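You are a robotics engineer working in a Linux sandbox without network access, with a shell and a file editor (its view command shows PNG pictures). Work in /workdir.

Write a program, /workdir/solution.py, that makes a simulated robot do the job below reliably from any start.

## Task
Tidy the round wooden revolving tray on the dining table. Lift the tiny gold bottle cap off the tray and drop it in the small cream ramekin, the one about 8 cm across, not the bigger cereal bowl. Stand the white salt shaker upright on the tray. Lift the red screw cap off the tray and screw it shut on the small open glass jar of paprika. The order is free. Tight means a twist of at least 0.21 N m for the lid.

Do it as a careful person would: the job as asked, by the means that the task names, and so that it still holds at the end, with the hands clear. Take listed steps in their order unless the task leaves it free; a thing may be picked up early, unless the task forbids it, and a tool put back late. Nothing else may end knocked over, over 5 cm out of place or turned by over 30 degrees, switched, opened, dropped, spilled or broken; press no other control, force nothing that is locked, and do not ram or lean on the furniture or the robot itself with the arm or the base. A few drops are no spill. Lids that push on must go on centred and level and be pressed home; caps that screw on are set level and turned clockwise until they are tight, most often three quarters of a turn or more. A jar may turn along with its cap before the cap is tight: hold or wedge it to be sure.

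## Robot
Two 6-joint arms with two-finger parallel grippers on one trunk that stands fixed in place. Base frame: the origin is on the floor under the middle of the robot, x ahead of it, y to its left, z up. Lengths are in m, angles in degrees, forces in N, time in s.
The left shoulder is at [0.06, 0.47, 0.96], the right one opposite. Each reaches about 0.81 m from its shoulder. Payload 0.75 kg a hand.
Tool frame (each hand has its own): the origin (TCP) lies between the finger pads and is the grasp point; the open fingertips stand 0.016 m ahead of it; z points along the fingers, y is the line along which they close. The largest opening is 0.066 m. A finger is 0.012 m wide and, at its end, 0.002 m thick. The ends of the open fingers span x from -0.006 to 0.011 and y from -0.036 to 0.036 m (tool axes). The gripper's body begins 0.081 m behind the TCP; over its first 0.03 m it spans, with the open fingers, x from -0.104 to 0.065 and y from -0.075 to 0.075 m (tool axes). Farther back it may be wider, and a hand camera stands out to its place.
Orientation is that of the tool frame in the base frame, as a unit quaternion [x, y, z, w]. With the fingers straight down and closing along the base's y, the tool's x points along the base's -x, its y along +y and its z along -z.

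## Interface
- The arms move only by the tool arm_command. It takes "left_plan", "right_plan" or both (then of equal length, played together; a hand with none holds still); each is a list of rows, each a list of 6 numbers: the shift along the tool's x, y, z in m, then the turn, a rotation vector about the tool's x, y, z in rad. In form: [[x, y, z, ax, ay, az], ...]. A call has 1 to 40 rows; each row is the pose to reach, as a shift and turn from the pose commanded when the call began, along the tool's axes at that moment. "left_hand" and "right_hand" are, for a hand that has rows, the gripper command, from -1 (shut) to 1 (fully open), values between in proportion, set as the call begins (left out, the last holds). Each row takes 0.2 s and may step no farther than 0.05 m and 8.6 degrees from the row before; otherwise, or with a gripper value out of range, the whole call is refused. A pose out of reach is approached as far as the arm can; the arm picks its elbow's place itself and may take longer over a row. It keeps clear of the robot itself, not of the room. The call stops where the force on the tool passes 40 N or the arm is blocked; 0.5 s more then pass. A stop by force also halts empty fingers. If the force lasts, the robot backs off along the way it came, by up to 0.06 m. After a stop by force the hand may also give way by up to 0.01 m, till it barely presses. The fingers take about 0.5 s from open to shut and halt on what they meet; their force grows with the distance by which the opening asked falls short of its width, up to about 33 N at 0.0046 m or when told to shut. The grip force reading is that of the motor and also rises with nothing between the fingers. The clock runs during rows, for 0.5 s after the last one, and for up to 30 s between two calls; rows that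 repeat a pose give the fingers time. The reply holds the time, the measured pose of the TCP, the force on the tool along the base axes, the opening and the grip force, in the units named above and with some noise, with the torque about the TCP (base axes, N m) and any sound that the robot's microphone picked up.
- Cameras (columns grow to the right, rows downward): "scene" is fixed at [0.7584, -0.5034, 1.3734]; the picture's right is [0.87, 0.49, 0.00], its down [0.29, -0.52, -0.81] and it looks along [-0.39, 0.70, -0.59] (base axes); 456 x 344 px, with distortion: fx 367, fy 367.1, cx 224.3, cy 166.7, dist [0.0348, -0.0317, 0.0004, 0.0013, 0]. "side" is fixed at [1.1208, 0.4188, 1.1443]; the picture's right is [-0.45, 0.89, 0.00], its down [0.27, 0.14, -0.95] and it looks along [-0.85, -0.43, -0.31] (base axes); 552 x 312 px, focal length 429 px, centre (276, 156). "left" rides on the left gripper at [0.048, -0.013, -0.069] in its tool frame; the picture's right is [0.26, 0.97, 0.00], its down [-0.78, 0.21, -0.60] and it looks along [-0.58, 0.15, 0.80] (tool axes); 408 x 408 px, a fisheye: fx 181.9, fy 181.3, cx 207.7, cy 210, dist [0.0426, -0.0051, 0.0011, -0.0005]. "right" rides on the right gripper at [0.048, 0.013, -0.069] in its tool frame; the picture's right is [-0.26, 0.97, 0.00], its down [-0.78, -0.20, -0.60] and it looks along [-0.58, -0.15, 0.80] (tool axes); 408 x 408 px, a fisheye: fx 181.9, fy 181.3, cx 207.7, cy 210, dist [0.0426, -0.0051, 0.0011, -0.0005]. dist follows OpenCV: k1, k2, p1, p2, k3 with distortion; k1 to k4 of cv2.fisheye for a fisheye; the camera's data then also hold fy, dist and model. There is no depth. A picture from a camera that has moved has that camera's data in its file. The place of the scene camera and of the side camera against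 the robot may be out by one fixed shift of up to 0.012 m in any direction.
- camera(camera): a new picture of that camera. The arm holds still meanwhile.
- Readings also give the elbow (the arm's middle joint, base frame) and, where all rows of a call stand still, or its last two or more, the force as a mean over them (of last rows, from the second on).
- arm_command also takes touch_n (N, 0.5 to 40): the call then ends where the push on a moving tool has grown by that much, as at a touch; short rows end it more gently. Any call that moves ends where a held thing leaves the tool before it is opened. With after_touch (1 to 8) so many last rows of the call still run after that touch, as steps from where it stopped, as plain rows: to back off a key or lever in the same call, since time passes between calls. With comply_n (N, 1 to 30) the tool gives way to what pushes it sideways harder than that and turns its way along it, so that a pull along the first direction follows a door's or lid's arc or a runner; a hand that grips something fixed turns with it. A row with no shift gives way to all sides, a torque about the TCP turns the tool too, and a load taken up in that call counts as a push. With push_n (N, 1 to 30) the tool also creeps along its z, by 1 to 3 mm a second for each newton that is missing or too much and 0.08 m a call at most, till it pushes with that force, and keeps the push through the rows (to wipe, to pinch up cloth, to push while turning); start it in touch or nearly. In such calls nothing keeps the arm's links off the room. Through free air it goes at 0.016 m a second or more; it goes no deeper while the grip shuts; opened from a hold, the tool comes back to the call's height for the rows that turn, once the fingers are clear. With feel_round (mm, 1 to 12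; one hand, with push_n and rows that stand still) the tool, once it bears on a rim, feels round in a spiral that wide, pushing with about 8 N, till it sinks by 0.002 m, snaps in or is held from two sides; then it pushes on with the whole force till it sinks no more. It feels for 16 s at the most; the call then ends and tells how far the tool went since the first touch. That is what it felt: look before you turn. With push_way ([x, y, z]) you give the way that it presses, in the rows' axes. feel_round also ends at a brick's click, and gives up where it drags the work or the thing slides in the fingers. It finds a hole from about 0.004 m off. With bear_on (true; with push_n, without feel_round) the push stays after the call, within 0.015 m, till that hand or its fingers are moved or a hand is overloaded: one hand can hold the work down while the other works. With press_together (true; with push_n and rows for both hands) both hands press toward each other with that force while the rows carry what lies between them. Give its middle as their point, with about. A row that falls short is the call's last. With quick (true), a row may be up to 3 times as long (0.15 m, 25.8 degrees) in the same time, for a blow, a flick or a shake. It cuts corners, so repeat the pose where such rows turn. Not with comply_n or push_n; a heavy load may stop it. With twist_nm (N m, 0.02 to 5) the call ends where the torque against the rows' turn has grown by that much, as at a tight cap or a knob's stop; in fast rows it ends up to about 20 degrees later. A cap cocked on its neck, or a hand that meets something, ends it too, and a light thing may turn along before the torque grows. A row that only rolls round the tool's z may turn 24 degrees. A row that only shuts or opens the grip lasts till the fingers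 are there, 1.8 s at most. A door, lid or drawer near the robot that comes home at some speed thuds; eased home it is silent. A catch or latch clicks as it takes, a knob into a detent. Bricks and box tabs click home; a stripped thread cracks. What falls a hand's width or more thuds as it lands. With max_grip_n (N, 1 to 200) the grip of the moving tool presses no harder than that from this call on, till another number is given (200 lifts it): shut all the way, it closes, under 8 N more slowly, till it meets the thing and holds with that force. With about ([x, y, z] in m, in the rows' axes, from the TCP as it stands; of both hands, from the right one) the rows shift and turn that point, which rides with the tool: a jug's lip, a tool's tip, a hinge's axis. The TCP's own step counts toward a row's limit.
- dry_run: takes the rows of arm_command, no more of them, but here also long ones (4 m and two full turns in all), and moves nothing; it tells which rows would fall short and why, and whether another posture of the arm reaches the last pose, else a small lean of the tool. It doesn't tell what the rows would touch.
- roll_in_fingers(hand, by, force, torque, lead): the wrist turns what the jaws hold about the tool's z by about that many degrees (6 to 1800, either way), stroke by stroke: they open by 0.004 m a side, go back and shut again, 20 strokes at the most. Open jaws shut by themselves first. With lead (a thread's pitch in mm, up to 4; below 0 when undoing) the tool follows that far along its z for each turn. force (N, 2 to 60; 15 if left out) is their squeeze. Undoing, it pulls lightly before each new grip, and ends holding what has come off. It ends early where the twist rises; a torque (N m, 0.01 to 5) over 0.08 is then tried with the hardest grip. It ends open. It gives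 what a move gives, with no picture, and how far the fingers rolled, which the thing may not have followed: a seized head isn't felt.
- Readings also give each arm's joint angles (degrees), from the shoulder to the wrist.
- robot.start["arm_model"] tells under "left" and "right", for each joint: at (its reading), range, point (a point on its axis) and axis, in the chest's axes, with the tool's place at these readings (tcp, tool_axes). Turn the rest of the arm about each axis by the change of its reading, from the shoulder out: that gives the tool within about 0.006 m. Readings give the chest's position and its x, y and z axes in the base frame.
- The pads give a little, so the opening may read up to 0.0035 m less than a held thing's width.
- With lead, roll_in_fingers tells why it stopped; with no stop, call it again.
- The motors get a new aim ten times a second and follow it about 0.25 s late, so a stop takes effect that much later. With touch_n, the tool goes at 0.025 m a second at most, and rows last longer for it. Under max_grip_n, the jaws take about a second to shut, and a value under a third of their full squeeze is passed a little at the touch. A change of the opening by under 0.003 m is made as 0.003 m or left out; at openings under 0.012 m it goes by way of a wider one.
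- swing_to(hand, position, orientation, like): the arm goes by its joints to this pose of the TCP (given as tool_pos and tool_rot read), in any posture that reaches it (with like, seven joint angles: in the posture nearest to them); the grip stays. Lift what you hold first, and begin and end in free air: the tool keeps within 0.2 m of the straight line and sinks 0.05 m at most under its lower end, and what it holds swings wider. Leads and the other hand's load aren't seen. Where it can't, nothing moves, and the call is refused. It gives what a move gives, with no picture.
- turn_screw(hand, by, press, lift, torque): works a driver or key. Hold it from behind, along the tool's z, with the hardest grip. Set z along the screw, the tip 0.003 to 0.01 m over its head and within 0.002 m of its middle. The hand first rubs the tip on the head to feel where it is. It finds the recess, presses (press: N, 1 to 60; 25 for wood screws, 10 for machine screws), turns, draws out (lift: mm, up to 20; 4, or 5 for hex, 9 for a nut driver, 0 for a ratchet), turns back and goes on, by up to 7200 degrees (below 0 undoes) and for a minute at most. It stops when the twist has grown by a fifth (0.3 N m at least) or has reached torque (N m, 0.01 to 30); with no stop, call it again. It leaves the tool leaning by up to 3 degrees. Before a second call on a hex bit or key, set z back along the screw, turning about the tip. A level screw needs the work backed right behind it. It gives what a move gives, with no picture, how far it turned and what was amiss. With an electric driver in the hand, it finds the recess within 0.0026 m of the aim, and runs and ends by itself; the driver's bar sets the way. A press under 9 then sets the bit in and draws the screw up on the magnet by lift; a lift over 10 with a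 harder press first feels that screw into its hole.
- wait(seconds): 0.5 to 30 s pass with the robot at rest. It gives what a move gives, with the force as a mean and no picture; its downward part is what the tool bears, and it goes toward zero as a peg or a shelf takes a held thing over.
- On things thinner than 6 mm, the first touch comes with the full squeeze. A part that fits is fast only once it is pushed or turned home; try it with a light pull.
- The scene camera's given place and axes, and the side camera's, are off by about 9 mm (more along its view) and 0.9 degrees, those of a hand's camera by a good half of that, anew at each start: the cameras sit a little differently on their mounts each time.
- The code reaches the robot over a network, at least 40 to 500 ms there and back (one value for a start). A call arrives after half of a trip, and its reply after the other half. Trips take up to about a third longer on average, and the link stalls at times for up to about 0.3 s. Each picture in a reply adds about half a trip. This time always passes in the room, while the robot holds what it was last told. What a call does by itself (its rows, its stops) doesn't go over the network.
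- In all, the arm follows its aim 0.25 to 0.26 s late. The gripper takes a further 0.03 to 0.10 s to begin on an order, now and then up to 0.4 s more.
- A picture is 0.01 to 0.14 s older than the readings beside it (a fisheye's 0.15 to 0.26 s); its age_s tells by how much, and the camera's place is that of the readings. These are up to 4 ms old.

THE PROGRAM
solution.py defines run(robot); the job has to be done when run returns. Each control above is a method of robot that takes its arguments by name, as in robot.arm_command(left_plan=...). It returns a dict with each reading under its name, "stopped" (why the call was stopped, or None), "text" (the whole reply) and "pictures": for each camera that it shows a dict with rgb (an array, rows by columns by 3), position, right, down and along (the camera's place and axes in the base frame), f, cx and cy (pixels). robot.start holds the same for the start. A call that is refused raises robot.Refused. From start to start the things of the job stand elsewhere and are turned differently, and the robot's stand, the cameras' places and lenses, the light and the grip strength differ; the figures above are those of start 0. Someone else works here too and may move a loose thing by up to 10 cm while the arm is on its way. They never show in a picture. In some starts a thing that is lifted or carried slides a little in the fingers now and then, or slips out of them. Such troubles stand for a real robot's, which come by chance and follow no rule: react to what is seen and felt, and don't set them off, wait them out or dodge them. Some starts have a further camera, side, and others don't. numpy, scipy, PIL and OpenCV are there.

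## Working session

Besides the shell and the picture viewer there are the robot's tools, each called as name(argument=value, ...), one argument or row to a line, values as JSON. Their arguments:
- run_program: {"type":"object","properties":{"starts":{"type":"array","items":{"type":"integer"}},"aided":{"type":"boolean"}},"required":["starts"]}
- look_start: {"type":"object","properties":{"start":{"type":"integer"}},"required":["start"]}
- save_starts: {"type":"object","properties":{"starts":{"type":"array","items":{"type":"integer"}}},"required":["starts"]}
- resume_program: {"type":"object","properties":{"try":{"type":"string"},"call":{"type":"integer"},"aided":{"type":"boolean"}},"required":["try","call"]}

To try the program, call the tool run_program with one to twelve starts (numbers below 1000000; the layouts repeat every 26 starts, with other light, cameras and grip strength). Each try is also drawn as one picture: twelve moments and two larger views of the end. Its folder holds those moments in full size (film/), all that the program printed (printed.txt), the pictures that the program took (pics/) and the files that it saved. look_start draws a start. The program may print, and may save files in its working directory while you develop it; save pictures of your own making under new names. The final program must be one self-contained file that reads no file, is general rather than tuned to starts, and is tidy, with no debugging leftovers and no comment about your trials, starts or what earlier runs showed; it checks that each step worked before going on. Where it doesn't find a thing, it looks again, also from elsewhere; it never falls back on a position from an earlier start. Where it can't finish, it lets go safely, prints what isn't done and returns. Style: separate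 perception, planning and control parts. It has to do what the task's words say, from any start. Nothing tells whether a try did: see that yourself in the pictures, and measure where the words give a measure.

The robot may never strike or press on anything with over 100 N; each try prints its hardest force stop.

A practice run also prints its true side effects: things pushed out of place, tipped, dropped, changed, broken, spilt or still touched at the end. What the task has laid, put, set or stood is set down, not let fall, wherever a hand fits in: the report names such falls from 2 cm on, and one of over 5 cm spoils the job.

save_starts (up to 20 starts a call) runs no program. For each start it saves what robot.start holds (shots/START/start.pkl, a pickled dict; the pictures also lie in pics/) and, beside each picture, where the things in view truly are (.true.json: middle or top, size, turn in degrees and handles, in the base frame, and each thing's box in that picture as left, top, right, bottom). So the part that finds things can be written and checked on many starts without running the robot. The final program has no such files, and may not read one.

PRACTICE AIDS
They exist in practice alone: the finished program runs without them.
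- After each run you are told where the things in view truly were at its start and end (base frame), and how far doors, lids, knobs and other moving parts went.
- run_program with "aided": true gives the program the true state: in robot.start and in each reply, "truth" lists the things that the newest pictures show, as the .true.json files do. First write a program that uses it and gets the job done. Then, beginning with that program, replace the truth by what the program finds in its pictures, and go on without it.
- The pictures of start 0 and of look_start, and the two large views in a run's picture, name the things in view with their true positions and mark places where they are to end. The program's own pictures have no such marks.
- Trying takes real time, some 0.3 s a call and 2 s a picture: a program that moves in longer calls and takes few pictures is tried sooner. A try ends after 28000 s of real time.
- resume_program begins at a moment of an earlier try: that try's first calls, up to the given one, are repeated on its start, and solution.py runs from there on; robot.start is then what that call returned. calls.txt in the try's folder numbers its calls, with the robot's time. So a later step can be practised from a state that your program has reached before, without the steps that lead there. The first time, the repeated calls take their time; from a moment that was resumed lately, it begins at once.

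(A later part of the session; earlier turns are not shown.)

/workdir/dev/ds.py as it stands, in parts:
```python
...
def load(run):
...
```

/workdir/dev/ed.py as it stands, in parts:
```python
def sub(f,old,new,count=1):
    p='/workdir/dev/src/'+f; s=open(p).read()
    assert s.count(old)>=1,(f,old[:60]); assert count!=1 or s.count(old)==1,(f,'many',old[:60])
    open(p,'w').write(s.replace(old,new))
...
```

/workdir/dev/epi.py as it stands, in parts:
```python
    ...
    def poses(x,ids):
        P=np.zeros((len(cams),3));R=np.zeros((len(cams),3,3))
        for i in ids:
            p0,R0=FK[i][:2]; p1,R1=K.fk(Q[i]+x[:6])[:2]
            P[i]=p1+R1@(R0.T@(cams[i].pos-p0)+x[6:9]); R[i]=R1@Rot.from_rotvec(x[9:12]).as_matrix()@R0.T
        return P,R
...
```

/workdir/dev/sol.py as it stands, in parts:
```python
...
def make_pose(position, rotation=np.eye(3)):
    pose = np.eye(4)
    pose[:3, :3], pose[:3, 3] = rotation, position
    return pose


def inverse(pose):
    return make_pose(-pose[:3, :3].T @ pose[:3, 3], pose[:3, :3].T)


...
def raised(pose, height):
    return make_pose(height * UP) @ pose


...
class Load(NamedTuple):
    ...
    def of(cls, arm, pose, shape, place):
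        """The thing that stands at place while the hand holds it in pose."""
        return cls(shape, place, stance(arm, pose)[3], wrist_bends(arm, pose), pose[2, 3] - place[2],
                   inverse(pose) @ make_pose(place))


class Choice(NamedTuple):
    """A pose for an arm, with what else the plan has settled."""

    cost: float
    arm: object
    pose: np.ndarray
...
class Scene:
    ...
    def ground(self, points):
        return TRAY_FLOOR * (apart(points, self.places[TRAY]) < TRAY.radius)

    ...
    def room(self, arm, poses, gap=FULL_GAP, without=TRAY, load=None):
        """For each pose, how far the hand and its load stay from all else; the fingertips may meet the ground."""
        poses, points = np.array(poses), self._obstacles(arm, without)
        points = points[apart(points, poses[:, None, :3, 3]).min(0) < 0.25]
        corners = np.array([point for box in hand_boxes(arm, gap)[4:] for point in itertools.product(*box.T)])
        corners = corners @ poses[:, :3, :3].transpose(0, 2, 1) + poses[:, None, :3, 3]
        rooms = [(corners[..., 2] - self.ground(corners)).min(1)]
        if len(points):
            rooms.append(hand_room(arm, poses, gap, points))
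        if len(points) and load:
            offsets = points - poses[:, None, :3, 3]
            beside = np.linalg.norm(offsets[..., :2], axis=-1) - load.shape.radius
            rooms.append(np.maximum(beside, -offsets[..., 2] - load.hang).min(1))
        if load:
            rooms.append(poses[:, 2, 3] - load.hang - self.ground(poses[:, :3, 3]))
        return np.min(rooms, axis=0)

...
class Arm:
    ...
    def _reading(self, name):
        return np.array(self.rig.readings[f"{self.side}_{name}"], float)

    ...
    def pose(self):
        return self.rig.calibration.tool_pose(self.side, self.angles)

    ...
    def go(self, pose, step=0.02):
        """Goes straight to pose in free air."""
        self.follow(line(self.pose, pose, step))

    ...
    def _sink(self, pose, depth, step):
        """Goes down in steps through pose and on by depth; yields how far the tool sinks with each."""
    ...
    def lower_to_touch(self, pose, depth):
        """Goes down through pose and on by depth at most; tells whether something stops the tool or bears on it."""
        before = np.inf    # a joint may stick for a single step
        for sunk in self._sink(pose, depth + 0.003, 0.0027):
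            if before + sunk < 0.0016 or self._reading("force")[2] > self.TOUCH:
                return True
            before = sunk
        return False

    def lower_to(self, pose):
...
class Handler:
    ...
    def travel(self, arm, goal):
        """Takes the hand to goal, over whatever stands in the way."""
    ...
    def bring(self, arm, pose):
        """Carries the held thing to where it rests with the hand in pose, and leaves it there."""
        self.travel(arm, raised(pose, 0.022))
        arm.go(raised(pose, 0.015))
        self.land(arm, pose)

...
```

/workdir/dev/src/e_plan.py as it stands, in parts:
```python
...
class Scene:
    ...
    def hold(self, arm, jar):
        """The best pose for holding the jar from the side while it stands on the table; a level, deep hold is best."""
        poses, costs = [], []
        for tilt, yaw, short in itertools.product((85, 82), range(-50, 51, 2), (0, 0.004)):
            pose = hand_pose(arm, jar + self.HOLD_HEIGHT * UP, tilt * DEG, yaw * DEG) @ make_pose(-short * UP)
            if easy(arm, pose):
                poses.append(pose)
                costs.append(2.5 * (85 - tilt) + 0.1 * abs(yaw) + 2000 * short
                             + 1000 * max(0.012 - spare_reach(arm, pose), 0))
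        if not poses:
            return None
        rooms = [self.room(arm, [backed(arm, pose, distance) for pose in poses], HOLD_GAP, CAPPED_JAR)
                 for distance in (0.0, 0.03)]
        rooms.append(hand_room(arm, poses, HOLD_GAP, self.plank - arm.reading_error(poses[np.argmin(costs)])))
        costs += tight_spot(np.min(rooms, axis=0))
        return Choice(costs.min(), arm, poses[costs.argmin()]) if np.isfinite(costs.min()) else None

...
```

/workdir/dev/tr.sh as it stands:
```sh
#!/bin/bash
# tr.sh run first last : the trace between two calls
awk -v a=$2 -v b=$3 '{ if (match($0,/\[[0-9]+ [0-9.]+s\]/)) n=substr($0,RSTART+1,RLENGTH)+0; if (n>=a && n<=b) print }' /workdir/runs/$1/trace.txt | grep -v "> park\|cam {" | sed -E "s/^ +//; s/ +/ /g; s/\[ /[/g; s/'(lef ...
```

View /tmp/v1.png

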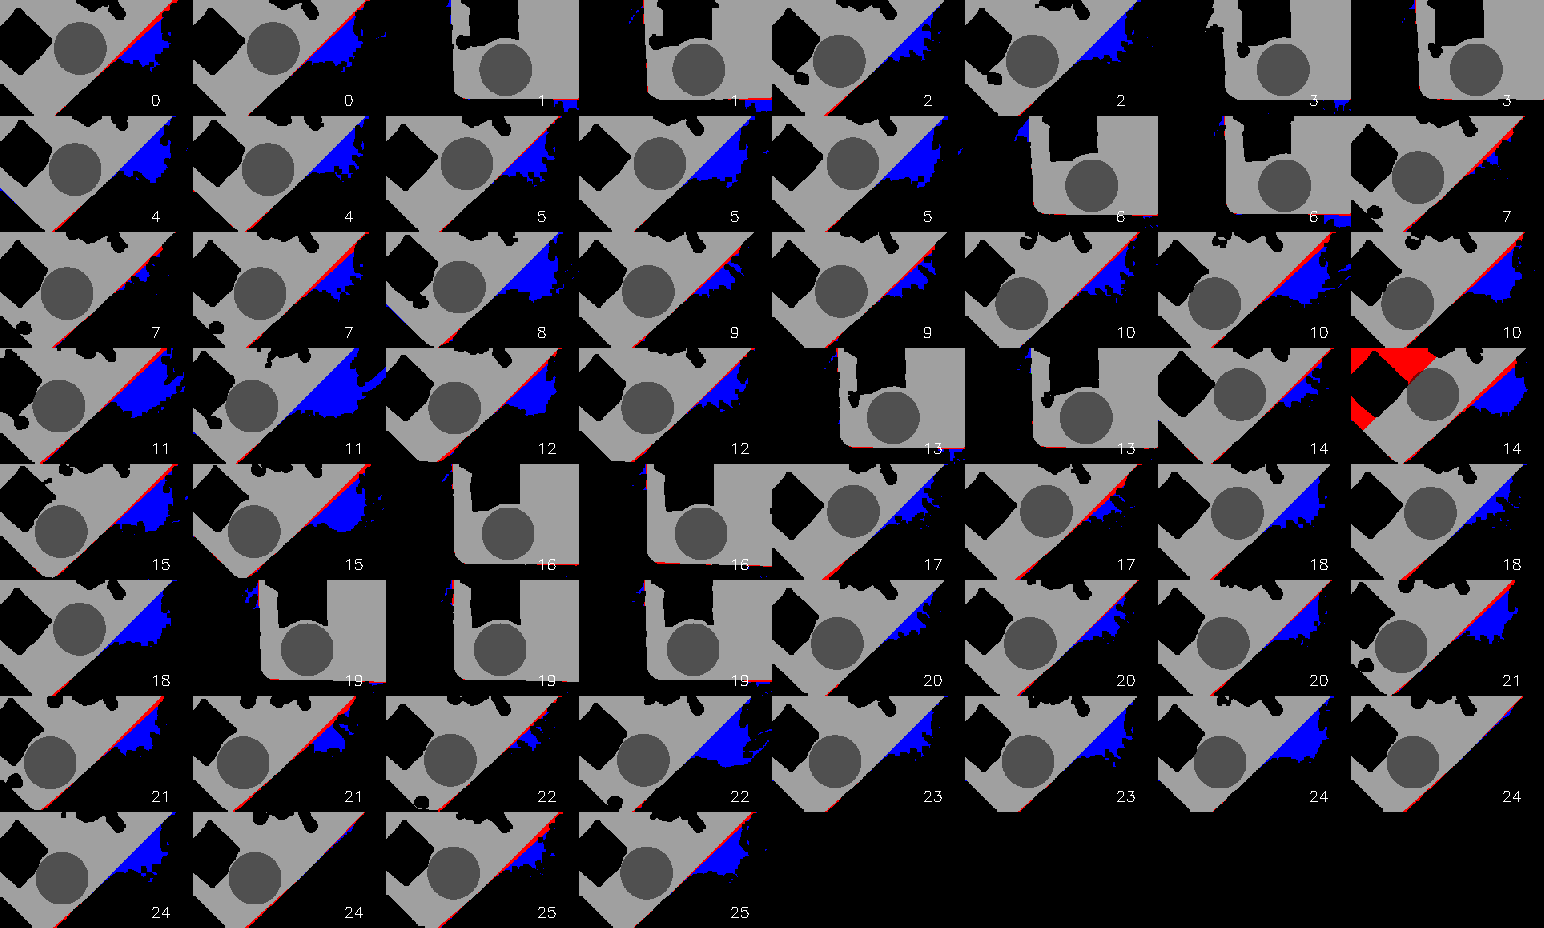

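```bash
cd /workdir/dev; cat > /tmp/e3.py <<'EOF'
from ed import *
sub('e_plan.py','''        for tilt, yaw, short in itertools.product((85, 82), range(-50, 51, 2), (0, 0.004)):
''','''        holds = ((85, 0), (82, 0), (85, 0.004), (82, 0.004), (79, 0.004))    # tilt, and how far short of the middle
        for (tilt, short), yaw in itertools.product(holds, range(-48, 49, 3)):
''')
EOF
PYTHONPATH=/workdir/dev python3 /tmp/e3.py; ./build.sh; time python3 /tmp/hm.py 054_start255 80 2>&1 | head -22; cat /tmp/lands.py; ./tr.sh 054_start254 165 215 120
```

```text
{'tray': array([470., 242.,   0.]), 'bottle cap': array([504., 222.,  27.]), 'ramekin': array([346., 448.,   0.]), 'salt shaker': array([532., -28.,   0.]), 'jar': array([255.7, 300. ,   0. ])}
[-0.  -0.   0.   0.8 -0.5  2.4] [0.  0.  0.8] {'left': array([0., 0., 0.]), 'right': array([0., 0., 0.])}
      32 31 30 29 28 27 26 25 24 23 22 21 20 19 18 17 16 15 14 13 12 11 10  9
0.36   #  #  #  #  #  #  #  #  #  #  #  #  #  #  #  #  #  #  #  #  #  #  #  #
0.35   #  #  #  #  #  #  #  #  #  #  #  #  #  #  #  #  #  #  #  #  #  #  #  #
0.34   #  #  #  #  #  #  #  #  #  #  #  #  #  #  #  #  #  #  #  #  #  #  #- 5
0.33   #  #  #  #  #  #  #  #  #  #  #  #  #  #  #  #  #  #  #  #  #  #- 5- 5
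0.32   #  #  #  #  #  #  #  #  #  #  #  #  #  #  #  #  #  #  #  #  #- 5- 5- 5
0.31   #  #  #  #  #  #  #  #  #  #  #  #  #  #  #  #  #  #  #  #- 5- 5- 5- 5
0.30   #  #  #  #  #  #  #  #  #  #  #  #  #  #  #  #  #  #- 6- 6- 6- 6- 6- 6
0.29   #  #  #  #  #  #  #  #  #  #  #  #  #  #  #  #- 7- 6- 6- 6- 6- 6- 6- 6
0.28   .  .  .  #  #  #  #  #  #  #  #  #  #  #-13- 9- 6- 7- 7- 7- 7- 7- 7- 7
0.27   .  .  .  .  .  .  .r47r36r29r24-25-24-17- 9- 7- 7- 7- 7- 7- 7- 7- 7- 7
0.26   .  .  .  .  .  .  .r57r40r33-27-25-17-12- 7- 7- 7- 7- 7- 7- 7- 7- 7- 7
0.25   .  .  .  .  .  .  .  .r47-38-29-19-14- 8- 8- 8- 8- 8- 8- 8- 8- 8- 8- 8
0.24   .  .  .  .  .  .  .  .-67-44-31-22-12- 8- 8- 8- 8- 8- 8- 8- 9- 9- 9- 9
0.23   .  .  .  .  .  .  .      -68-50-36-24-18-14-11- 9- 9- 9- 9- 9-10-10-10
0.22   .  .  .  .  .  .               -59-47-41-36-32-31-31-30-30-30-30-30-30
0.21   #  #  #  #  #  #  #  #  #  #  #  #  #  #  #  #  #  #  #  #  #  #  #  #
      32 31 30 29 28 27 26 25 24 23 22 21 20 19 18 17 16 15 14 13 12 11 10  9
0.36   #  #  #  #  #  #  #  #  #  #  #  #  #  #  #  #  #  #  #  #  #  #  #  #
0.35   #  #  #  #  #  #  #  #  #  #  #  #  #  #  #  #  #  #  #  #  #  #  #  #
import glob,re,pickle,numpy as np
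R=[]
for d in sorted(glob.glob('runs/0[3-5]*_start*')):
    try: tr=open(d+'/trace.txt').read().split('\n'); L=pickle.load(open(d+'/log.pkl','rb'))['log']
    except Exception: continue
    thing=None
    for i,l in enumerate(tr):
        m=re.search(r'> pick\(([a-z ]+)',l)
        if m: thing=m[1].strip()
        m=re.search(r'> land\((\w+) P\[(.*)\]',l)
        if not m or thing!='salt shaker': continue
        z0=float(m[2].split()[2]); zs=[]; c=None
        for k in tr[i+1:i+30]:
            q=re.search(r"\[(\d+) [\d.]+s\] arm(\d+) +(\{.*\})? ?[lr] p\[(.*?)\] t(-?\d+).*F\[(.*?)\]",k)
            if not q: break
            if q[3]: c=int(q[1]); break
            zs.append(float(q[4].split()[2])-z0)
        if c is None: continue
        g=lambda c:[t for t in L[c][2].get('truth') or [] if t['name']==thing]
        a,b=g(c-1),g(c+1)
        if a and b: R.append((d[5:],c,round(zs[-1],1),a[0].get('tilt'),b[0].get('tilt'),round(1000*(a[0]['centre'][2]-b[0]['centre'][2])),len(zs)-1,zs))
print(len(R),'steps',sum(r[6] for r in R)); print('touch height',np.percentile([r[2] for r in R],[0,5,25,50,75,95,100]))
for r in R:
    if r[5]>1 or r[2]>7 or abs(r[3]-r[4])>5: print(r[:7],np.round(r[7],1))
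[165 241.4s] swi {'hand': 'right'} r p[313.4 -469.4 324.5] t-1 y-0 l-0 F[10 2 1] T-0.05 g66.0 
> restore_jar()
> shift_jar([228.1 320. 0. ])
> pick(jar)
> approach(jar)
> choose([246.5 191.1 0. ])
= choose -> Choice(2 left t0 y35)
[166 244.6s] arm11 l p[246. 192.7 158.3] t-0 y35 l1 F[-2 5 4] T-0.02 g65.6 
[167 245.7s] arm3 l p[247.6 191.6 155.4] t-0 y35 l0 F[0 -3 7] T-0.04 g65.6 
= best_place(jar) -> ([246.5 191.1 0. ] 0.738) err [0.5 0.1]
= approach -> Choice(2 left t0 y35)
> straddle_tall(left jar P[246.5 191.1 66. ] 0.066)
[169 247.4s] arm4 l p[246.2 192.8 125.4] t-0 y35 l0 F[3 -4 6] T-0.00 g65.6 
> stays(jar)
= stays -> True
[171 248.7s] arm3 l p[246.1 191.1 106.9] t-0 y35 l0 F[2 -1 6] T0.03 g65.6 
> stays(jar)
= stays -> True
[173 250.1s] arm4 l p[245.4 192.2 85.8] t0 y35 l-0 F[1 -3 7] T0.06 g65.6 
> stays(jar)
= stays -> True
[175 251.4s] arm3 l p[245.5 192.4 73. ] t-0 y35 l0 F[1 -3 7] T-0.02 g65.6 
[176 252.6s] arm3 l p[246.6 192.4 66.9] t0 y35 l-0 F[2 -3 6] T0.09 g65.6 
[177 253.8s] arm2 {h: -1.0} l p[246.8 192.8 66.4] t0 y35 l0 F[-4 4 7] T0.04 g41.6 
= pick -> Choice(2 left t0 y35)
[178 254.9s] arm3 l p[246.6 194.2 72.1] t-0 y35 l1 F[-1 2 -14] T0.02 g41.6 
[179 259.3s] arm19 l p[230.4 319.8 76.6] t0 y21 l-0 F[9 -10 -7] T0.06 g41.6 
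> land(left P[228.3 321.6 66.4])
[180 260.3s] arm2 l p[229.1 322.1 73.8] t0 y20 l0 F[1 -2 6] T0.05 g41.6 
[181 261.3s] arm2 l p[229.2 321.8 70.5] t-0 y20 l0 F[2 -2 7] T0.05 g41.6 
[182 262.2s] arm2 l p[228.4 322.6 68.2] t-0 y20 l0 F[1 -1 7] T0.01 g41.6 
[183 263.2s] arm2 l p[228.6 322.6 66.4] t-0 y20 l0 F[1 -1 16] T-0.02 g41.6 
[184 264.0s] arm1 l p[228.5 322.5 66.4] t-0 y20 l0 F[1 -5 2] T0.00 g41.6 
[185 265.6s] arm2 {h: 1.0} l p[228.5 322.5 66.5] t-0 y20 l0 F[-2 2 0] T-0.04 g65.6 
[186 267.1s] arm5 l p[228.7 322. 126.6] t0 y20 l-0 F[0 0 -12] T-0.04 g65.6 
> stands(jar [228.1 320. 0. ] 0.030)
> look_round(jar)
[187 268.9s] arm6 l p[227.1 321.6 200.5] t0 y20 l-0 F[2 0 -10] T-0.06 g65.6 
[188 270.7s] arm6 l p[228.3 320.6 198.2] t-0 y-0 l0 F[-8 8 -4] T-0.00 g65.6 
= best_place(jar) -> ([229.3 322.1 0. ] 0.772) err [0.3 0.1]
= look_round -> True
= stands -> True
> drop_cap()
> fetch(bottle cap 42)
> choose([564. 156. 27.])
= choose -> Choice(6 left t6 y-0)
> pick(bottle cap)
> approach(bottle cap)
> choose([564. 156. 27.])
= choose -> Choice(6 left t6 y-0)
[190 275.5s] arm13 l p[563.3 156.9 132. ] t5 y0 l-0 F[-28 18 -4] T0.06 g65.6 
= best_place(bottle cap) -> ([563. 159. 27.] 0.755) err [0. 3.]
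[192 277.2s] arm3 l p[564.6 157.1 131. ] t6 y-0 l-0 F[20 -13 3] T0.04 g65.6 
[193 278.8s] arm5 l p[564.1 158.4 85. ] t6 y-0 l-0 F[6 -5 6] T0.06 g65.6 
= best_place(bottle cap) -> ([562. 159. 27.] 0.783) err [-1. 3.]
= approach -> Choice(6 left t6 y0)
> straddle_flat(left bottle cap P[563.4 158.1 43.2] 0.043)
[195 280.2s] arm2 {h: 0.3} l p[564.3 159.6 84.1] t6 y0 l0 F[6 -3 5] T-0.03 g42.8 
[196 281.6s] arm4 l p[563.2 157.7 61.7] t6 y0 l0 F[7 -3 4] T0.02 g42.8 
[197 282.7s] arm3 l p[562.3 156.7 51.6] t6 y0 l-0 F[6 -6 4] T0.05 g42.8 
[198 283.7s] arm2 l p[563.1 159.1 48.7] t6 y0 l0 F[-1 1 6] T0.02 g42.8 
[199 284.7s] arm2 l p[562.7 159.6 44.2] t6 y0 l0 F[-10 7 4] T0.01 g42.8 
[200 285.6s] arm2 l p[563.4 159.2 43.5] t6 y0 l0 F[0 1 8] T-0.02 g42.8 
[201 286.6s] arm2 l p[563.3 156.8 43.2] t6 y0 l0 F[9 -6 10] T-0.00 g42.8 
[202 287.8s] arm3 l p[563. 158. 51.5] t5 y1 l0 F[-3 2 -8] T0.01 g42.8 
= best_place(bottle cap) -> ([562. 156. 27.] 0.733) err [-1. 3.]
= pinpoint(bottle cap [562. 156. 27.]) -> [561.6 153.6 27. ]
[204 289.1s] arm3 l p[564.1 151. 56.5] t6 y1 l0 F[15 -8 -6] T-0.02 g42.8 
[205 290.4s] arm3 l p[561.8 151.5 50.2] t6 y0 l-0 F[0 0 4] T0.02 g42.8 
[206 291.4s] arm2 l p[561.7 154.5 47. ] t6 y1 l0 F[-26 15 1] T-0.02 g42.8 
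[207 292.3s] arm2 l p[562.6 154.4 45.4] t5 y1 l0 F[-26 16 2] T0.04 g42.8 
[208 293.3s] arm2 l p[562.7 154.4 45.4] t5 y1 l0 F[-18 10 2] T-0.00 g42.8 
[209 294.3s] arm2 l p[562.4 154.4 44. ] t5 y1 l0 F[-14 9 3] T-0.00 g42.8 
[210 295.4s] arm2 {h: -1.0} l p[562.8 153. 43.6] t6 y1 l0 F[-17 11 4] T0.02 g25.8 
= pick -> Choice(6 left t6 y0)
= fetch -> Choice(6 left t6 y0)
[211 297.3s] arm4 l p[564.1 152.9 67.7] t5 y1 l0 F[-3 1 -9] T0.06 g25.8 
[212 299.7s] arm9 l p[500.5 269.1 90.1] t5 y0 l-0 F[17 -9 -4] T0.02 g25.8 
[213 302.9s] arm13 l p[339.5 417. 84.1] t2 y0 l-0 F[14 -3 -5] T0.05 g25.6 
[214 304.3s] arm4 l p[334.7 418.1 108.1] t0 y0 l-0 F[-1 1 -12] T0.01 g25.6 
= best_place(ramekin) -> ([335. 420. 0.] 0.787) err [1. 1.]
real	0m55.893s
user	1m0.367s
sys	0m1.633s
```

```bash
cd /workdir; dev/tr.sh 054_start254 228 275 130; cat /tmp/tt2.py; python3 /tmp/tt2.py 054_start254 240 262 "salt shaker" "middle of the revolving tray"
```

```text
= best_place(tray) -> ([491. 153. 0.] 0.439) err [3. 4.]
= look_round -> True
> fetch(salt shaker 72)
> choose([554. -120. 0.])
= choose -> Choice(57 right t45 y-35)
> pick(salt shaker)
> approach(salt shaker)
> choose([554. -120. 0.])
= choose -> Choice(57 right t45 y-35)
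[229 325.6s] arm13 l p[319.5 460.9 329.4] t1 y0 l-0 F[13 -1 4] T0.04 g65.6 
[230 326.8s] arm3 l p[310.3 469.3 329.3] t1 y0 l-0 F[13 -1 5] T0.03 g65.6 
[231 330.4s] arm15 r p[551.3 -121. 174. ] t42 y-35 l0 F[-12 -14 0] T-0.02 g66.0 
= best_place(salt shaker) -> ([554. -118. 0.] 0.797) err [6. 4.]
= best_side_place(salt shaker [554. -120. 0.] 0.125) -> ([550. -122. 0.] 0.484)
= approach -> Choice(57 right t45 y-35)
> straddle_tall(right salt shaker P[552.6 -118. 59.4] 0.066)
[233 332.7s] arm6 r p[524.9 -114.7 115. ] t45 y-37 l1 F[3 3 6] T-0.04 g66.0 
> stays(salt shaker)
= stays -> False
[235 333.8s] arm2 {h: 1.0} r p[525. -114.7 114.1] t45 y-37 l1 F[-1 -2 5] T-0.04 g66.0 
[236 335.5s] arm6 r p[496.7 -115.1 165.6] t45 y-39 l1 F[13 12 -6] T0.06 g66.0 
TROUBLE in straddle_tall(right salt shaker P[552.6 -118. 59.4] 0.066): the salt shaker is no longer before the fingers
> let_go(True)
[237 336.7s] arm3 r p[495.8 -115. 168.7] t45 y-39 l1 F[4 1 -8] T0.03 g66.0 
[238 340.1s] arm14 r p[321.3 -460.6 335.1] t3 y-2 l-0 F[4 2 -5] T-0.04 g66.0 
[239 341.3s] arm3 r p[308.5 -468.1 333.9] t1 y-0 l-0 F[10 2 5] T-0.03 g66.0 
> stand_shaker()
> look_round(tray)
[240 344.3s] arm12 l p[490.6 153.6 196.1] t-1 y0 l1 F[-22 17 -7] T-0.07 g65.6 
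= best_place(tray) -> ([492. 152. 0.] 0.447) err [4. 3.]
= look_round -> True
> fetch(salt shaker 72)
> choose([554. -118. 0.])
= choose -> Choice(57 right t45 y-35)
> pick(salt shaker)
> approach(salt shaker)
> choose([554. -118. 0.])
= choose -> Choice(57 right t45 y-35)
[242 349.1s] arm13 l p[322.1 461.4 328.9] t0 y0 l-0 F[11 -2 3] T0.05 g65.6 
[243 350.3s] arm3 l p[311.5 469.3 331.2] t0 y-0 l0 F[13 -2 5] T0.00 g65.6 
[244 353.9s] arm15 r p[553. -119.4 158.5] t41 y-35 l-1 F[-12 -14 1] T-0.03 g66.0 
= best_place(salt shaker) -> ([581. -136. 0.] 0.360) err [-58. 19.]
= best_side_place(salt shaker [554. -118. 0.] 0.125) -> ([670. -166. 0.] 0.506)
> search(salt shaker)
> look_round(salt shaker)
[246 356.0s] arm5 r p[552.2 -119.3 187.9] t41 y-35 l-2 F[0 2 -8] T0.06 g66.0 
[247 358.4s] arm9 r p[553.9 -118.8 201.5] t17 y-0 l0 F[-22 -15 -6] T-0.02 g66.0 
= best_place(salt shaker) -> ([644. -154. 0.] 0.686) err [5. 1.]
= best_side_place(salt shaker [554. -118. 0.] 0.160) -> ([678. -154. 0.] 0.529)
= look_round -> True
> choose([644. -154. 0.])
= choose -> Choice(56 right t45 y-15)
[249 361.9s] arm9 r p[643.4 -153.7 170.6] t42 y-15 l0 F[2 2 6] T-0.02 g66.0 
[250 363.0s] arm3 r p[642.1 -154.7 166.3] t42 y-15 l-0 F[21 14 -2] T-0.01 g66.0 
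= best_place(salt shaker) -> ([643. -151. 0.] 0.828) err [4. 4.]
= best_side_place(salt shaker [644. -154. 0.] 0.125) -> ([640. -156. 0.] 0.482)
= approach -> Choice(56 right t45 y-15)
> straddle_tall(right salt shaker P[641.6 -151.3 59.4] 0.066)
[252 365.3s] arm6 r p[616.4 -158. 114.6] t45 y-16 l0 F[16 11 -5] T-0.08 g66.0 
> stays(salt shaker)
= stays -> True
[254 366.8s] arm4 r p[623.7 -154.3 98. ] t46 y-16 l-0 F[-13 -8 5] T-0.04 g66.0 
> stays(salt shaker)
= stays -> True
[256 368.3s] arm4 r p[633.5 -152. 78.4] t45 y-15 l0 F[-15 -9 5] T0.03 g66.0 
> stays(salt shaker)
= stays -> True
[258 369.6s] arm3 r p[638.2 -153.3 68.1] t45 y-15 l-0 F[-14 -10 6] T-0.07 g66.0 
[259 370.7s] arm3 r p[641. -152. 59.5] t45 y-15 l0 F[-14 -8 7] T-0.07 g66.0 
[260 371.9s] arm2 {h: -1.0} r p[643.2 -152.1 60.5] t45 y-15 l0 F[-3 -3 6] T-0.07 g30.4 
= pick -> Choice(56 right t45 y-15)
= fetch -> Choice(56 right t45 y-15)
> set_down(right [469.2 119.1 27. ])
> bring(right P[468.4 118. 87.5])
[261 373.4s] arm4 r p[641.2 -154.5 72.6] t44 y-16 l-0 F[2 2 -10] T0.02 g30.4 
[262 375.9s] arm10 r p[587.5 -37.4 121. ] t45 y-10 l0 F[-1 -1 -10] T0.01 g29.8 
[263 378.9s] arm12 r p[467.3 116.8 105. ] t45 y-0 l0 F[-17 -22 2] T0.05 g29.2 
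[264 380.1s] arm3 r p[468.6 118.2 100.6] t45 y-0 l0 F[-8 -11 2] T0.05 g29.2 
> land(right P[468.4 118. 87.5])
[265 381.1s] arm2 r p[468.7 117.8 97.5] t45 y0 l-0 F[5 11 5] T0.03 g29.2 
[266 382.0s] arm2 r p[468.8 117.8 97.4] t45 y-0 l0 F[1 4 7] T0.07 g29.2 
[267 383.0s] arm2 r p[468.9 118.2 96.6] t46 y0 l-0 F[5 9 7] T0.05 g29.6 
[268 383.7s] arm1 r p[469.2 118.1 96.5] t46 y0 l-0 F[-2 -2 -2] T0.07 g29.6 
[269 385.3s] arm2 {h: 1.0} r p[469.2 118.1 96.6] t46 y0 l-0 F[-1 -1 0] T0.02 g65.6 
[270 386.9s] arm5 r p[452.5 92.2 147.5] t45 y0 l-0 F[17 22 -4] T-0.05 g65.6 
> stands(salt shaker [492. 152. 27.] 0.066)
> look_round(salt shaker)
[271 391.3s] arm19 r p[316.7 -463.7 337.8] t3 y-0 l-0 F[11 1 5] T0.00 g65.6 
[272 392.5s] arm3 r p[311.2 -471. 329. ] t0 y0 l-0 F[0 1 5] T-0.04 g65.6 
[273 395.7s] arm13 l p[468.7 121. 200.7] t-0 y-0 l0 F[-21 19 -6] T0.04 g65.6 
= best_place(salt shaker) -> ([459. 107. 27.] 0.491) err [-14. -15.]
= best_side_place(salt shaker [468.2 119. 27. ] 0.160) -> ([480.2 138. 27. ] 0.757)
TROUBLE in look_round(salt shaker): the salt shaker has fallen over
> let_go(True)
[275 399.7s] arm14 l p[321.6 462.5 329.5] t-0 y0 l-0 F[13 -1 5] T0.03 g65.6 
import pickle,sys,numpy as np
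L=pickle.load(open('/workdir/runs/%s/log.pkl'%sys.argv[1],'rb'))['log']; last=None
for i in range(int(sys.argv[2]),int(sys.argv[3])+1):
    n,kw,r=L[i]; T={t['name']:t for t in r.get('truth') or []}
    s=[(k[:6],T[k].get('centre',T[k].get('top')),T[k].get('tilt'),T[k].get('yaw')) for k in sys.argv[4:] if k in T]
    if s!=last: print(i,s)
    last=s
240 [('salt s', [0.639, -0.155, 0.791], 0, 34.0), ('middle', [0.488, 0.149, 0.777], None, 44.0)]
260 [('salt s', [0.641, -0.155, 0.792], 0, 34.0), ('middle', [0.488, 0.149, 0.777], None, 44.0)]
261 [('salt s', [0.639, -0.157, 0.804], 1, 34.0), ('middle', [0.488, 0.149, 0.777], None, 44.0)]
262 [('salt s', [0.592, -0.043, 0.832], 11, 65.0), ('middle', [0.488, 0.149, 0.777], None, 44.0)]
```

```bash
cd /workdir/dev; cat > /tmp/e4.py <<'EOF'
from ed import *
sub('e_plan.py','''                   inverse(pose) @ make_pose(place))

''','''                   inverse(pose) @ make_pose(place))

    @property
    def slack(self):
        """How much lower it may come to hang if it slides between the fingers."""
        return np.clip(self.shape.height - 0.006 - self.hang, 0, 0.016)

''')
sub('e_plan.py','np.maximum(beside, -offsets[..., 2] - load.hang).min(1)','np.maximum(beside, -offsets[..., 2] - load.hang - load.slack).min(1)')
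sub('e_plan.py','rooms.append(poses[:, 2, 3] - load.hang - self.ground(poses[:, :3, 3]))','rooms.append(poses[:, 2, 3] - load.hang - load.slack - self.ground(poses[:, :3, 3]))')
sub('g_job.py','''        self.travel(arm, raised(pose, 0.022))
        arm.go(raised(pose, 0.015))
''','''        self.travel(arm, raised(pose, 0.022 + arm.load.slack))
        arm.go(raised(pose, 0.015 + arm.load.slack))
''')
sub('f_ctrl.py','''        before = np.inf    # a joint may stick for a single step
        for sunk in self._sink(pose, depth + 0.003, 0.0027):
            if before + sunk < 0.0016 or self._reading("force")[2] > self.TOUCH:
                return True
            before = sunk
        return False
''','''        steps = [np.inf]
        for sunk in self._sink(pose, depth + 0.003, 0.0027):
            steps.append(sunk)
            count = 2 if self.pose[2, 3] < pose[2, 3] + 0.01 else 3    # a joint may stick for a step or two
            if np.mean(steps[-count:]) < 0.0008 or self._reading("force")[2] > self.TOUCH:
                return True
        return False
''')
EOF
PYTHONPATH=/workdir/dev python3 /tmp/e4.py; ./build.sh; awk 'length>120' sol.py; cp devsol.py ../solution.py; cat verdict.py
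```

```text
"""dev: last true places seen in an aided run, and the lid's turn and twist"""
import pickle,sys,glob,re,numpy as np
for d in sorted(glob.glob('/workdir/runs/%s_*'%sys.argv[1])):
    try: L=pickle.load(open(d+'/log.pkl','rb'))['log']
    except Exception: continue
    T={}; F={}
    for n,kw,r in L:
        for t in r.get('truth') or []: T[t['name']]=t; F.setdefault(t['name'],t)
    c=lambda n,D=T: np.array(D[n].get('centre',D[n].get('top')))*1000
    tr=open(d+'/trace.txt').read(); i=tr.rfind('> screw('); tw=[float(x) for x in re.findall(r' T(-?[\d.]+) g',tr[i:tr.find('> let_go',i)])] if i>=0 else [0]
    print(d[-12:],'lid dz%.0f off%.0f'%(c('lid')[2]-c('spice jar')[2],np.hypot(*(c('lid')-c('spice jar'))[:2])),'turn %.0f'%((F['spice jar']['yaw']*0+T['lid']['yaw']-T['spice jar']['yaw'])%360),'twist %.2f'%max(tw),
      '| jar moved %.0f'%np.hypot(*(c('spice jar')-c('spice jar',F))[:2]),'| cap off%.0f z%.0f'%(np.hypot(*(c('bottle cap')-c('ramekin'))[:2]),c('bottle cap')[2]),
      '| shaker off%.0f z%.0f'%(np.hypot(*(c('salt shaker')-c('middle of the revolving tray'))[:2]),c('salt shaker')[2]))
    if len(sys.argv)>2:
        seg=tr[i:tr.find('> let_go',i)]; Q=[(int(y),float(t)) for y,t in re.findall(r'arm[12] +[lr] p\[[^\]]+\] t-?\d+ y(-?\d+) .* T(-?[\d.]+) g3',seg)]
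        print('     ',' '.join('%d:%.2f'%(y-Q[-1][0],t) for y,t in Q[-10:]))
```

run_program(
  starts=[255,254,11,242,256,257,258,259,260,261,262,263],
  aided=true,
)

```text
start 255: the program ran to its end; ended at 399 s after 267 calls; force stops 0; side effects: none; picture: runs/055_start255/film.png
truly, at the start (base frame, m): bottle cap middle [0.503, 0.219, 0.78], turned -23.0 degrees; ramekin middle [0.348, 0.447, 0.77], turned 45.0 degrees; salt shaker middle [0.528, -0.03, 0.791], turned -116.0 degrees; middle of the revolving tray top [0.467, 0.24, 0.777], turned 45.0 degrees; spice jar middle [0.257, 0.298, 0.8], turned -88.0 degrees; lid middle [0.382, 0.255, 0.786], turned 45.0 degrees; revolving tray top middle [0.467, 0.24, 0.772], turned to -0.0 degrees (shut 0.0, open 360.0); blue dish cloth middle [0.656, 0.474, 0.751], its own corners [[0.878, 0.483, 0.751], [0.655, 0.687, 0.752], [0.445, 0.467, 0.751], [0.669, 0.263, 0.751]], 100% lying open
truly, at the end (base frame, m): bottle cap middle [0.347, 0.446, 0.759], turned 20.0 degrees; ramekin middle [0.348, 0.447, 0.77], turned 45.0 degrees; salt shaker middle [0.467, 0.248, 0.818], turned -123.0 degrees; middle of the revolving tray top [0.467, 0.24, 0.777], turned 49.0 degrees; spice jar middle [0.257, 0.299, 0.8], turned -88.0 degrees; lid middle [0.257, 0.299, 0.845], turned 139.0 degrees; revolving tray top middle [0.467, 0.24, 0.772], turned to 3.8 degrees (shut 0.0, open 360.0)
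truly, parts that move: revolving tray top turns from 0 (shut) to 360 (open) degrees: -0 at the start, -0 to 4.7 on the way, 3.8 at the end
calls 268 pics 50 time 398

start 254: the program ran to its end; ended at 383 s after 265 calls; force stops 0; side effects: none; picture: runs/055_start254/film.png
truly, at the start (base frame, m): bottle cap middle [0.563, 0.156, 0.78], turned 89.0 degrees; ramekin middle [0.334, 0.419, 0.77], turned -90.0 degrees; salt shaker middle [0.548, -0.122, 0.791], turned 38.0 degrees; middle of the revolving tray top [0.488, 0.148, 0.777], turned 45.0 degrees; spice jar middle [0.226, 0.32, 0.8], turned -18.0 degrees; lid middle [0.403, 0.163, 0.786], turned 45.0 degrees; revolving tray top middle [0.488, 0.148, 0.772], turned to -0.0 degrees (shut 0.0, open 360.0); blue dish cloth middle [0.621, 0.438, 0.751], its own corners [[0.843, 0.448, 0.751], [0.619, 0.652, 0.752], [0.41, 0.432, 0.751], [0.633, 0.228, 0.751]], 100% lying open
truly, at the end (base frame, m): bottle cap middle [0.34, 0.417, 0.759], turned 106.0 degrees; ramekin middle [0.334, 0.419, 0.77], turned -90.0 degrees; salt shaker middle [0.466, 0.117, 0.818], turned 94.0 degrees; middle of the revolving tray top [0.488, 0.148, 0.777], turned 43.0 degrees; spice jar middle [0.228, 0.32, 0.8], turned -17.0 degrees; lid middle [0.228, 0.32, 0.845], turned 145.0 degrees
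truly, parts that move: revolving tray top turns from 0 (shut) to 360 (open) degrees: -0 at the start, -2.1 to 0.3 on the way, -2 at the end
calls 266 pics 50 time 383

start 11: the program ran to its end; ended at 546 s after 331 calls; force stops 0; side effects: none; picture: runs/055_start11/film.png
truly, at the start (base frame, m): bottle cap middle [0.477, 0.108, 0.78], turned 92.0 degrees; ramekin middle [0.414, 0.41, 0.77], turned -116.0 degrees; salt shaker middle [0.585, -0.083, 0.791], turned -105.0 degrees; middle of the revolving tray top [0.521, 0.186, 0.777], turned 45.0 degrees; spice jar middle [0.276, 0.331, 0.8], turned -105.0 degrees; lid middle [0.436, 0.2, 0.786], turned 45.0 degrees; revolving tray top middle [0.521, 0.186, 0.772], turned to -0.0 degrees (shut 0.0, open 360.0)
truly, at the end (base frame, m): bottle cap middle [0.417, 0.409, 0.759], turned 121.0 degrees; ramekin middle [0.414, 0.41, 0.77], turned -116.0 degrees; salt shaker middle [0.525, 0.185, 0.818], turned -90.0 degrees; middle of the revolving tray top [0.521, 0.186, 0.777], turned 43.0 degrees; spice jar middle [0.284, 0.318, 0.8], turned -111.0 degrees; lid middle [0.284, 0.318, 0.845], turned 138.0 degrees
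truly, parts that move: revolving tray top turns from 0 (shut) to 360 (open) degrees: -0 at the start, -1.7 to 0.8 on the way, -1.7 at the end
[260] T: the salt shaker is no longer before the fingers
[279] T: a move was stopped (stopped in row 6 (right hand): the held thing left the tool; the commanded pose 
calls 332 pics 63 time 546

start 242: the program ran to its end; ended at 329 s after 228 calls; force stops 0; side effects: none; picture: runs/055_start242/film.png
truly, at the start (base frame, m): bottle cap middle [0.606, 0.175, 0.78], turned 36.0 degrees; ramekin middle [0.442, 0.327, 0.77], turned -34.0 degrees; salt shaker middle [0.635, -0.134, 0.791], turned -159.0 degrees; middle of the revolving tray top [0.54, 0.097, 0.777], turned 45.0 degrees; spice jar middle [0.256, 0.174, 0.8], turned 153.0 degrees; lid middle [0.455, 0.111, 0.786], turned 45.0 degrees; revolving tray top middle [0.54, 0.097, 0.772], turned to -0.0 degrees (shut 0.0, open 360.0); blue dish cloth middle [0.656, 0.403, 0.751], its own corners [[0.878, 0.412, 0.751], [0.655, 0.617, 0.752], [0.445, 0.396, 0.751], [0.669, 0.192, 0.751]], 100% lying open
truly, at the end (base frame, m): bottle cap middle [0.44, 0.329, 0.759], turned 43.0 degrees; ramekin middle [0.442, 0.327, 0.77], turned -34.0 degrees; salt shaker middle [0.517, 0.058, 0.818], turned -140.0 degrees; middle of the revolving tray top [0.54, 0.097, 0.777], turned 46.0 degrees; spice jar middle [0.252, 0.172, 0.8], turned 153.0 degrees; lid middle [0.252, 0.172, 0.845], turned 132.0 degrees
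truly, parts that move: revolving tray top turns from 0 (shut) to 360 (open) degrees: -0 at the start, -0.3 to 0.9 on the way, 0.8 at the end
calls 229 pics 42 time 329

start 256: the program ran to its end; ended at 457 s after 306 calls; force stops 0; side effects: none; picture: runs/055_start256/film.png
truly, at the start (base frame, m): bottle cap middle [0.541, 0.077, 0.78], turned 121.0 degrees; ramekin middle [0.228, 0.326, 0.77], turned 147.0 degrees; salt shaker middle [0.573, -0.141, 0.791], turned 14.0 degrees; middle of the revolving tray top [0.484, 0.153, 0.777], turned 45.0 degrees; spice jar middle [0.341, 0.354, 0.8], turned 4.0 degrees; lid middle [0.399, 0.167, 0.786], turned 45.0 degrees; revolving tray top middle [0.484, 0.153, 0.772], turned to -0.0 degrees (shut 0.0, open 360.0)
truly, at the end (base frame, m): bottle cap middle [0.232, 0.323, 0.759], turned 114.0 degrees; ramekin middle [0.228, 0.326, 0.77], turned 147.0 degrees; salt shaker middle [0.462, 0.119, 0.818], turned 73.0 degrees; middle of the revolving tray top [0.484, 0.153, 0.777], turned 54.0 degrees; spice jar middle [0.339, 0.352, 0.8], turned 3.0 degrees; lid middle [0.339, 0.352, 0.845], turned 157.0 degrees
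truly, parts that move: revolving tray top turns from 0 (shut) to 360 (open) degrees: -0 at the start, -0 to 9 on the way, 9 at the end
calls 307 pics 54 time 457

start 257: the program ran to its end; ended at 404 s after 261 calls; force stops 0; side effects: none; picture: runs/055_start257/film.png
truly, at the start (base frame, m): bottle cap middle [0.488, 0.284, 0.78], turned -149.0 degrees; ramekin middle [0.318, 0.39, 0.77], turned 67.0 degrees; salt shaker middle [0.568, -0.067, 0.791], turned -108.0 degrees; middle of the revolving tray top [0.476, 0.16, 0.777], turned 45.0 degrees; spice jar middle [0.219, 0.329, 0.8], turned 161.0 degrees; lid middle [0.391, 0.175, 0.786], turned 45.0 degrees; revolving tray top middle [0.476, 0.16, 0.772], turned to -0.0 degrees (shut 0.0, open 360.0)
truly, at the end (base frame, m): bottle cap middle [0.318, 0.389, 0.759], turned -86.0 degrees; ramekin middle [0.318, 0.39, 0.77], turned 67.0 degrees; salt shaker middle [0.448, 0.119, 0.818], turned -90.0 degrees; middle of the revolving tray top [0.476, 0.16, 0.777], turned 46.0 degrees; spice jar middle [0.219, 0.33, 0.8], turned 160.0 degrees; lid middle [0.219, 0.33, 0.845], turned 144.0 degrees; blue dish cloth middle [0.621, 0.438, 0.751], its own corners [[0.843, 0.448, 0.751], [0.62, 0.652, 0.752], [0.41, 0.432, 0.751], [0.633, 0.227, 0.751]], 100% lying open
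truly, parts that move: revolving tray top turns from 0 (shut) to 360 (open) degrees: -0 at the start, -0 to 0.9 on the way, 0.8 at the end
calls 262 pics 50 time 404

start 258: the program ran to its end; ended at 339 s after 227 calls; force stops 0; side effects: none; picture: runs/055_start258/film.png
truly, at the start (base frame, m): bottle cap middle [0.518, 0.068, 0.78], turned 57.0 degrees; ramekin middle [0.343, 0.428, 0.77], turned -136.0 degrees; salt shaker middle [0.588, -0.079, 0.791], turned -83.0 degrees; middle of the revolving tray top [0.47, 0.167, 0.777], turned 45.0 degrees; spice jar middle [0.268, 0.18, 0.8], turned 154.0 degrees; lid middle [0.385, 0.181, 0.786], turned 45.0 degrees; revolving tray top middle [0.47, 0.167, 0.772], turned to -0.0 degrees (shut 0.0, open 360.0)
truly, at the end (base frame, m): bottle cap middle [0.338, 0.429, 0.759], turned 117.0 degrees; ramekin middle [0.343, 0.428, 0.77], turned -136.0 degrees; salt shaker middle [0.446, 0.132, 0.818], turned -37.0 degrees; middle of the revolving tray top [0.47, 0.167, 0.777], turned 54.0 degrees; spice jar middle [0.271, 0.18, 0.8], turned 153.0 degrees; lid middle [0.271, 0.18, 0.845], turned 131.0 degrees
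truly, parts that move: revolving tray top turns from 0 (shut) to 360 (open) degrees: -0 at the start, -0 to 9.2 on the way, 8.7 at the end
calls 228 pics 42 time 339

start 259: the program ran to its end; ended at 432 s after 265 calls; force stops 0; side effects: none; picture: runs/055_start259/film.png
truly, at the start (base frame, m): bottle cap middle [0.508, 0.138, 0.78], turned -19.0 degrees; ramekin middle [0.296, 0.351, 0.77], turned -37.0 degrees; salt shaker middle [0.615, -0.161, 0.791], turned 124.0 degrees; middle of the revolving tray top [0.504, 0.132, 0.777], turned 45.0 degrees; spice jar middle [0.287, 0.156, 0.8], turned 146.0 degrees; lid middle [0.419, 0.146, 0.786], turned 45.0 degrees; revolving tray top middle [0.504, 0.132, 0.772], turned to -0.0 degrees (shut 0.0, open 360.0); blue dish cloth middle [0.621, 0.438, 0.751], its own corners [[0.843, 0.448, 0.751], [0.62, 0.652, 0.752], [0.41, 0.432, 0.751], [0.633, 0.227, 0.751]], 100% lying open
truly, at the end (base frame, m): bottle cap middle [0.298, 0.351, 0.759], turned -4.0 degrees; ramekin middle [0.296, 0.351, 0.77], turned -37.0 degrees; salt shaker middle [0.476, 0.095, 0.818], turned 130.0 degrees; middle of the revolving tray top [0.504, 0.132, 0.777], turned 49.0 degrees; spice jar middle [0.291, 0.155, 0.8], turned 141.0 degrees; lid middle [0.291, 0.155, 0.845], turned 120.0 degrees
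truly, parts that move: revolving tray top turns from 0 (shut) to 360 (open) degrees: -0 at the start, -0 to 3.8 on the way, 3.8 at the end
calls 266 pics 50 time 432

start 260: the program ran to its end; ended at 386 s after 246 calls; force stops 0; side effects: none; picture: runs/055_start260/film.png
truly, at the start (base frame, m): bottle cap middle [0.661, 0.12, 0.78], turned 167.0 degrees; ramekin middle [0.332, 0.31, 0.77], turned 108.0 degrees; salt shaker middle [0.643, -0.132, 0.791], turned 64.0 degrees; middle of the revolving tray top [0.582, 0.054, 0.777], turned 45.0 degrees; spice jar middle [0.383, 0.087, 0.8], turned 165.0 degrees; lid middle [0.497, 0.069, 0.786], turned 45.0 degrees; revolving tray top middle [0.582, 0.054, 0.772], turned to -0.0 degrees (shut 0.0, open 360.0)
truly, at the end (base frame, m): bottle cap middle [0.33, 0.31, 0.759], turned 168.0 degrees; ramekin middle [0.332, 0.31, 0.77], turned 108.0 degrees; salt shaker middle [0.568, 0.027, 0.818], turned 94.0 degrees; middle of the revolving tray top [0.582, 0.054, 0.777], turned 46.0 degrees; spice jar middle [0.384, 0.086, 0.8], turned 165.0 degrees
truly, parts that move: revolving tray top turns from 0 (shut) to 360 (open) degrees: -0 at the start, -0.2 to 1 on the way, 1 at the end
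calls 247 pics 45 time 386

start 261: the program ran to its end; ended at 519 s after 310 calls; force stops 0; side effects: none; picture: runs/055_start261/film.png
truly, at the start (base frame, m): bottle cap middle [0.479, -0.226, 0.78], turned 80.0 degrees; ramekin middle [0.593, 0.075, 0.77], turned -78.0 degrees; salt shaker middle [0.425, -0.412, 0.791], turned -17.0 degrees; middle of the revolving tray top [0.45, -0.194, 0.777], turned 0.0 degrees; spice jar middle [0.318, 0.059, 0.8], turned 132.0 degrees; lid middle [0.4, -0.124, 0.786], turned 0.0 degrees; revolving tray top middle [0.45, -0.194, 0.772], turned to -0.0 degrees (shut 0.0, open 360.0)
truly, at the end (base frame, m): bottle cap middle [0.596, 0.075, 0.759], turned 122.0 degrees; ramekin middle [0.593, 0.075, 0.77], turned -78.0 degrees; salt shaker middle [0.453, -0.198, 0.818], turned -17.0 degrees; middle of the revolving tray top [0.45, -0.194, 0.777], turned 4.0 degrees; spice jar middle [0.322, 0.057, 0.8], turned 131.0 degrees; mug middle [0.413, -0.696, 0.796], turned -160.0 degrees; revolving tray top middle [0.45, -0.194, 0.772], turned to 3.5 degrees (shut 0.0, open 360.0)
truly, parts that move: revolving tray top turns from 0 (shut) to 360 (open) degrees: -0 at the start, -1.9 to 3.7 on the way, 3.5 at the end
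[266] T: the salt shaker is no longer before the fingers
calls 311 pics 52 time 519

start 262: the program ran to its end; ended at 414 s after 268 calls; force stops 0; side effects: none; picture: runs/055_start262/film.png
truly, at the start (base frame, m): bottle cap middle [0.508, 0.201, 0.78], turned 140.0 degrees; ramekin middle [0.39, 0.361, 0.77], turned 111.0 degrees; salt shaker middle [0.604, -0.108, 0.791], turned -63.0 degrees; middle of the revolving tray top [0.503, 0.134, 0.777], turned 45.0 degrees; spice jar middle [0.227, 0.334, 0.8], turned 21.0 degrees; lid middle [0.418, 0.148, 0.786], turned 45.0 degrees; revolving tray top middle [0.503, 0.134, 0.772], turned to -0.0 degrees (shut 0.0, open 360.0); blue dish cloth middle [0.621, 0.438, 0.751], its own corners [[0.843, 0.448, 0.751], [0.62, 0.652, 0.752], [0.41, 0.432, 0.751], [0.633, 0.227, 0.751]], 100% lying open
truly, at the end (base frame, m): bottle cap middle [0.388, 0.362, 0.759], turned 154.0 degrees; ramekin middle [0.39, 0.361, 0.77], turned 111.0 degrees; salt shaker middle [0.479, 0.094, 0.818], turned -44.0 degrees; middle of the revolving tray top [0.503, 0.133, 0.777], turned 48.0 degrees; spice jar middle [0.233, 0.33, 0.8], turned 23.0 degrees; lid middle [0.233, 0.33, 0.845], turned 143.0 degrees
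truly, parts that move: revolving tray top turns from 0 (shut) to 360 (open) degrees: -0 at the start, -0 to 3.3 on the way, 3.3 at the end
calls 269 pics 50 time 414

start 263: the program ran to its end; ended at 454 s after 255 calls; force stops 0; side effects: none; picture: runs/055_start263/film.png
truly, at the start (base frame, m): bottle cap middle [0.362, -0.273, 0.78], turned -41.0 degrees; ramekin middle [0.542, 0.026, 0.77], turned -174.0 degrees; salt shaker middle [0.39, -0.441, 0.791], turned -32.0 degrees; middle of the revolving tray top [0.45, -0.227, 0.777], turned 0.0 degrees; spice jar middle [0.341, -0.053, 0.8], turned 166.0 degrees; lid middle [0.4, -0.157, 0.786], turned 0.0 degrees; revolving tray top middle [0.45, -0.227, 0.772], turned to -0.0 degrees (shut 0.0, open 360.0)
truly, at the end (base frame, m): bottle cap middle [0.546, 0.026, 0.759], turned -13.0 degrees; ramekin middle [0.542, 0.026, 0.77], turned -174.0 degrees; salt shaker middle [0.454, -0.228, 0.818], turned -5.0 degrees; middle of the revolving tray top [0.45, -0.227, 0.777], turned -2.0 degrees; spice jar middle [0.341, -0.054, 0.8], turned 165.0 degrees; mug middle [0.413, -0.696, 0.796], turned -160.0 degrees; revolving tray top middle [0.45, -0.227, 0.772], turned to -1.7 degrees (shut 0.0, open 360.0)
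truly, parts that move: revolving tray top turns from 0 (shut) to 360 (open) degrees: -0 at the start, -2 to -0 on the way, -1.7 at the end
calls 256 pics 45 time 454
```

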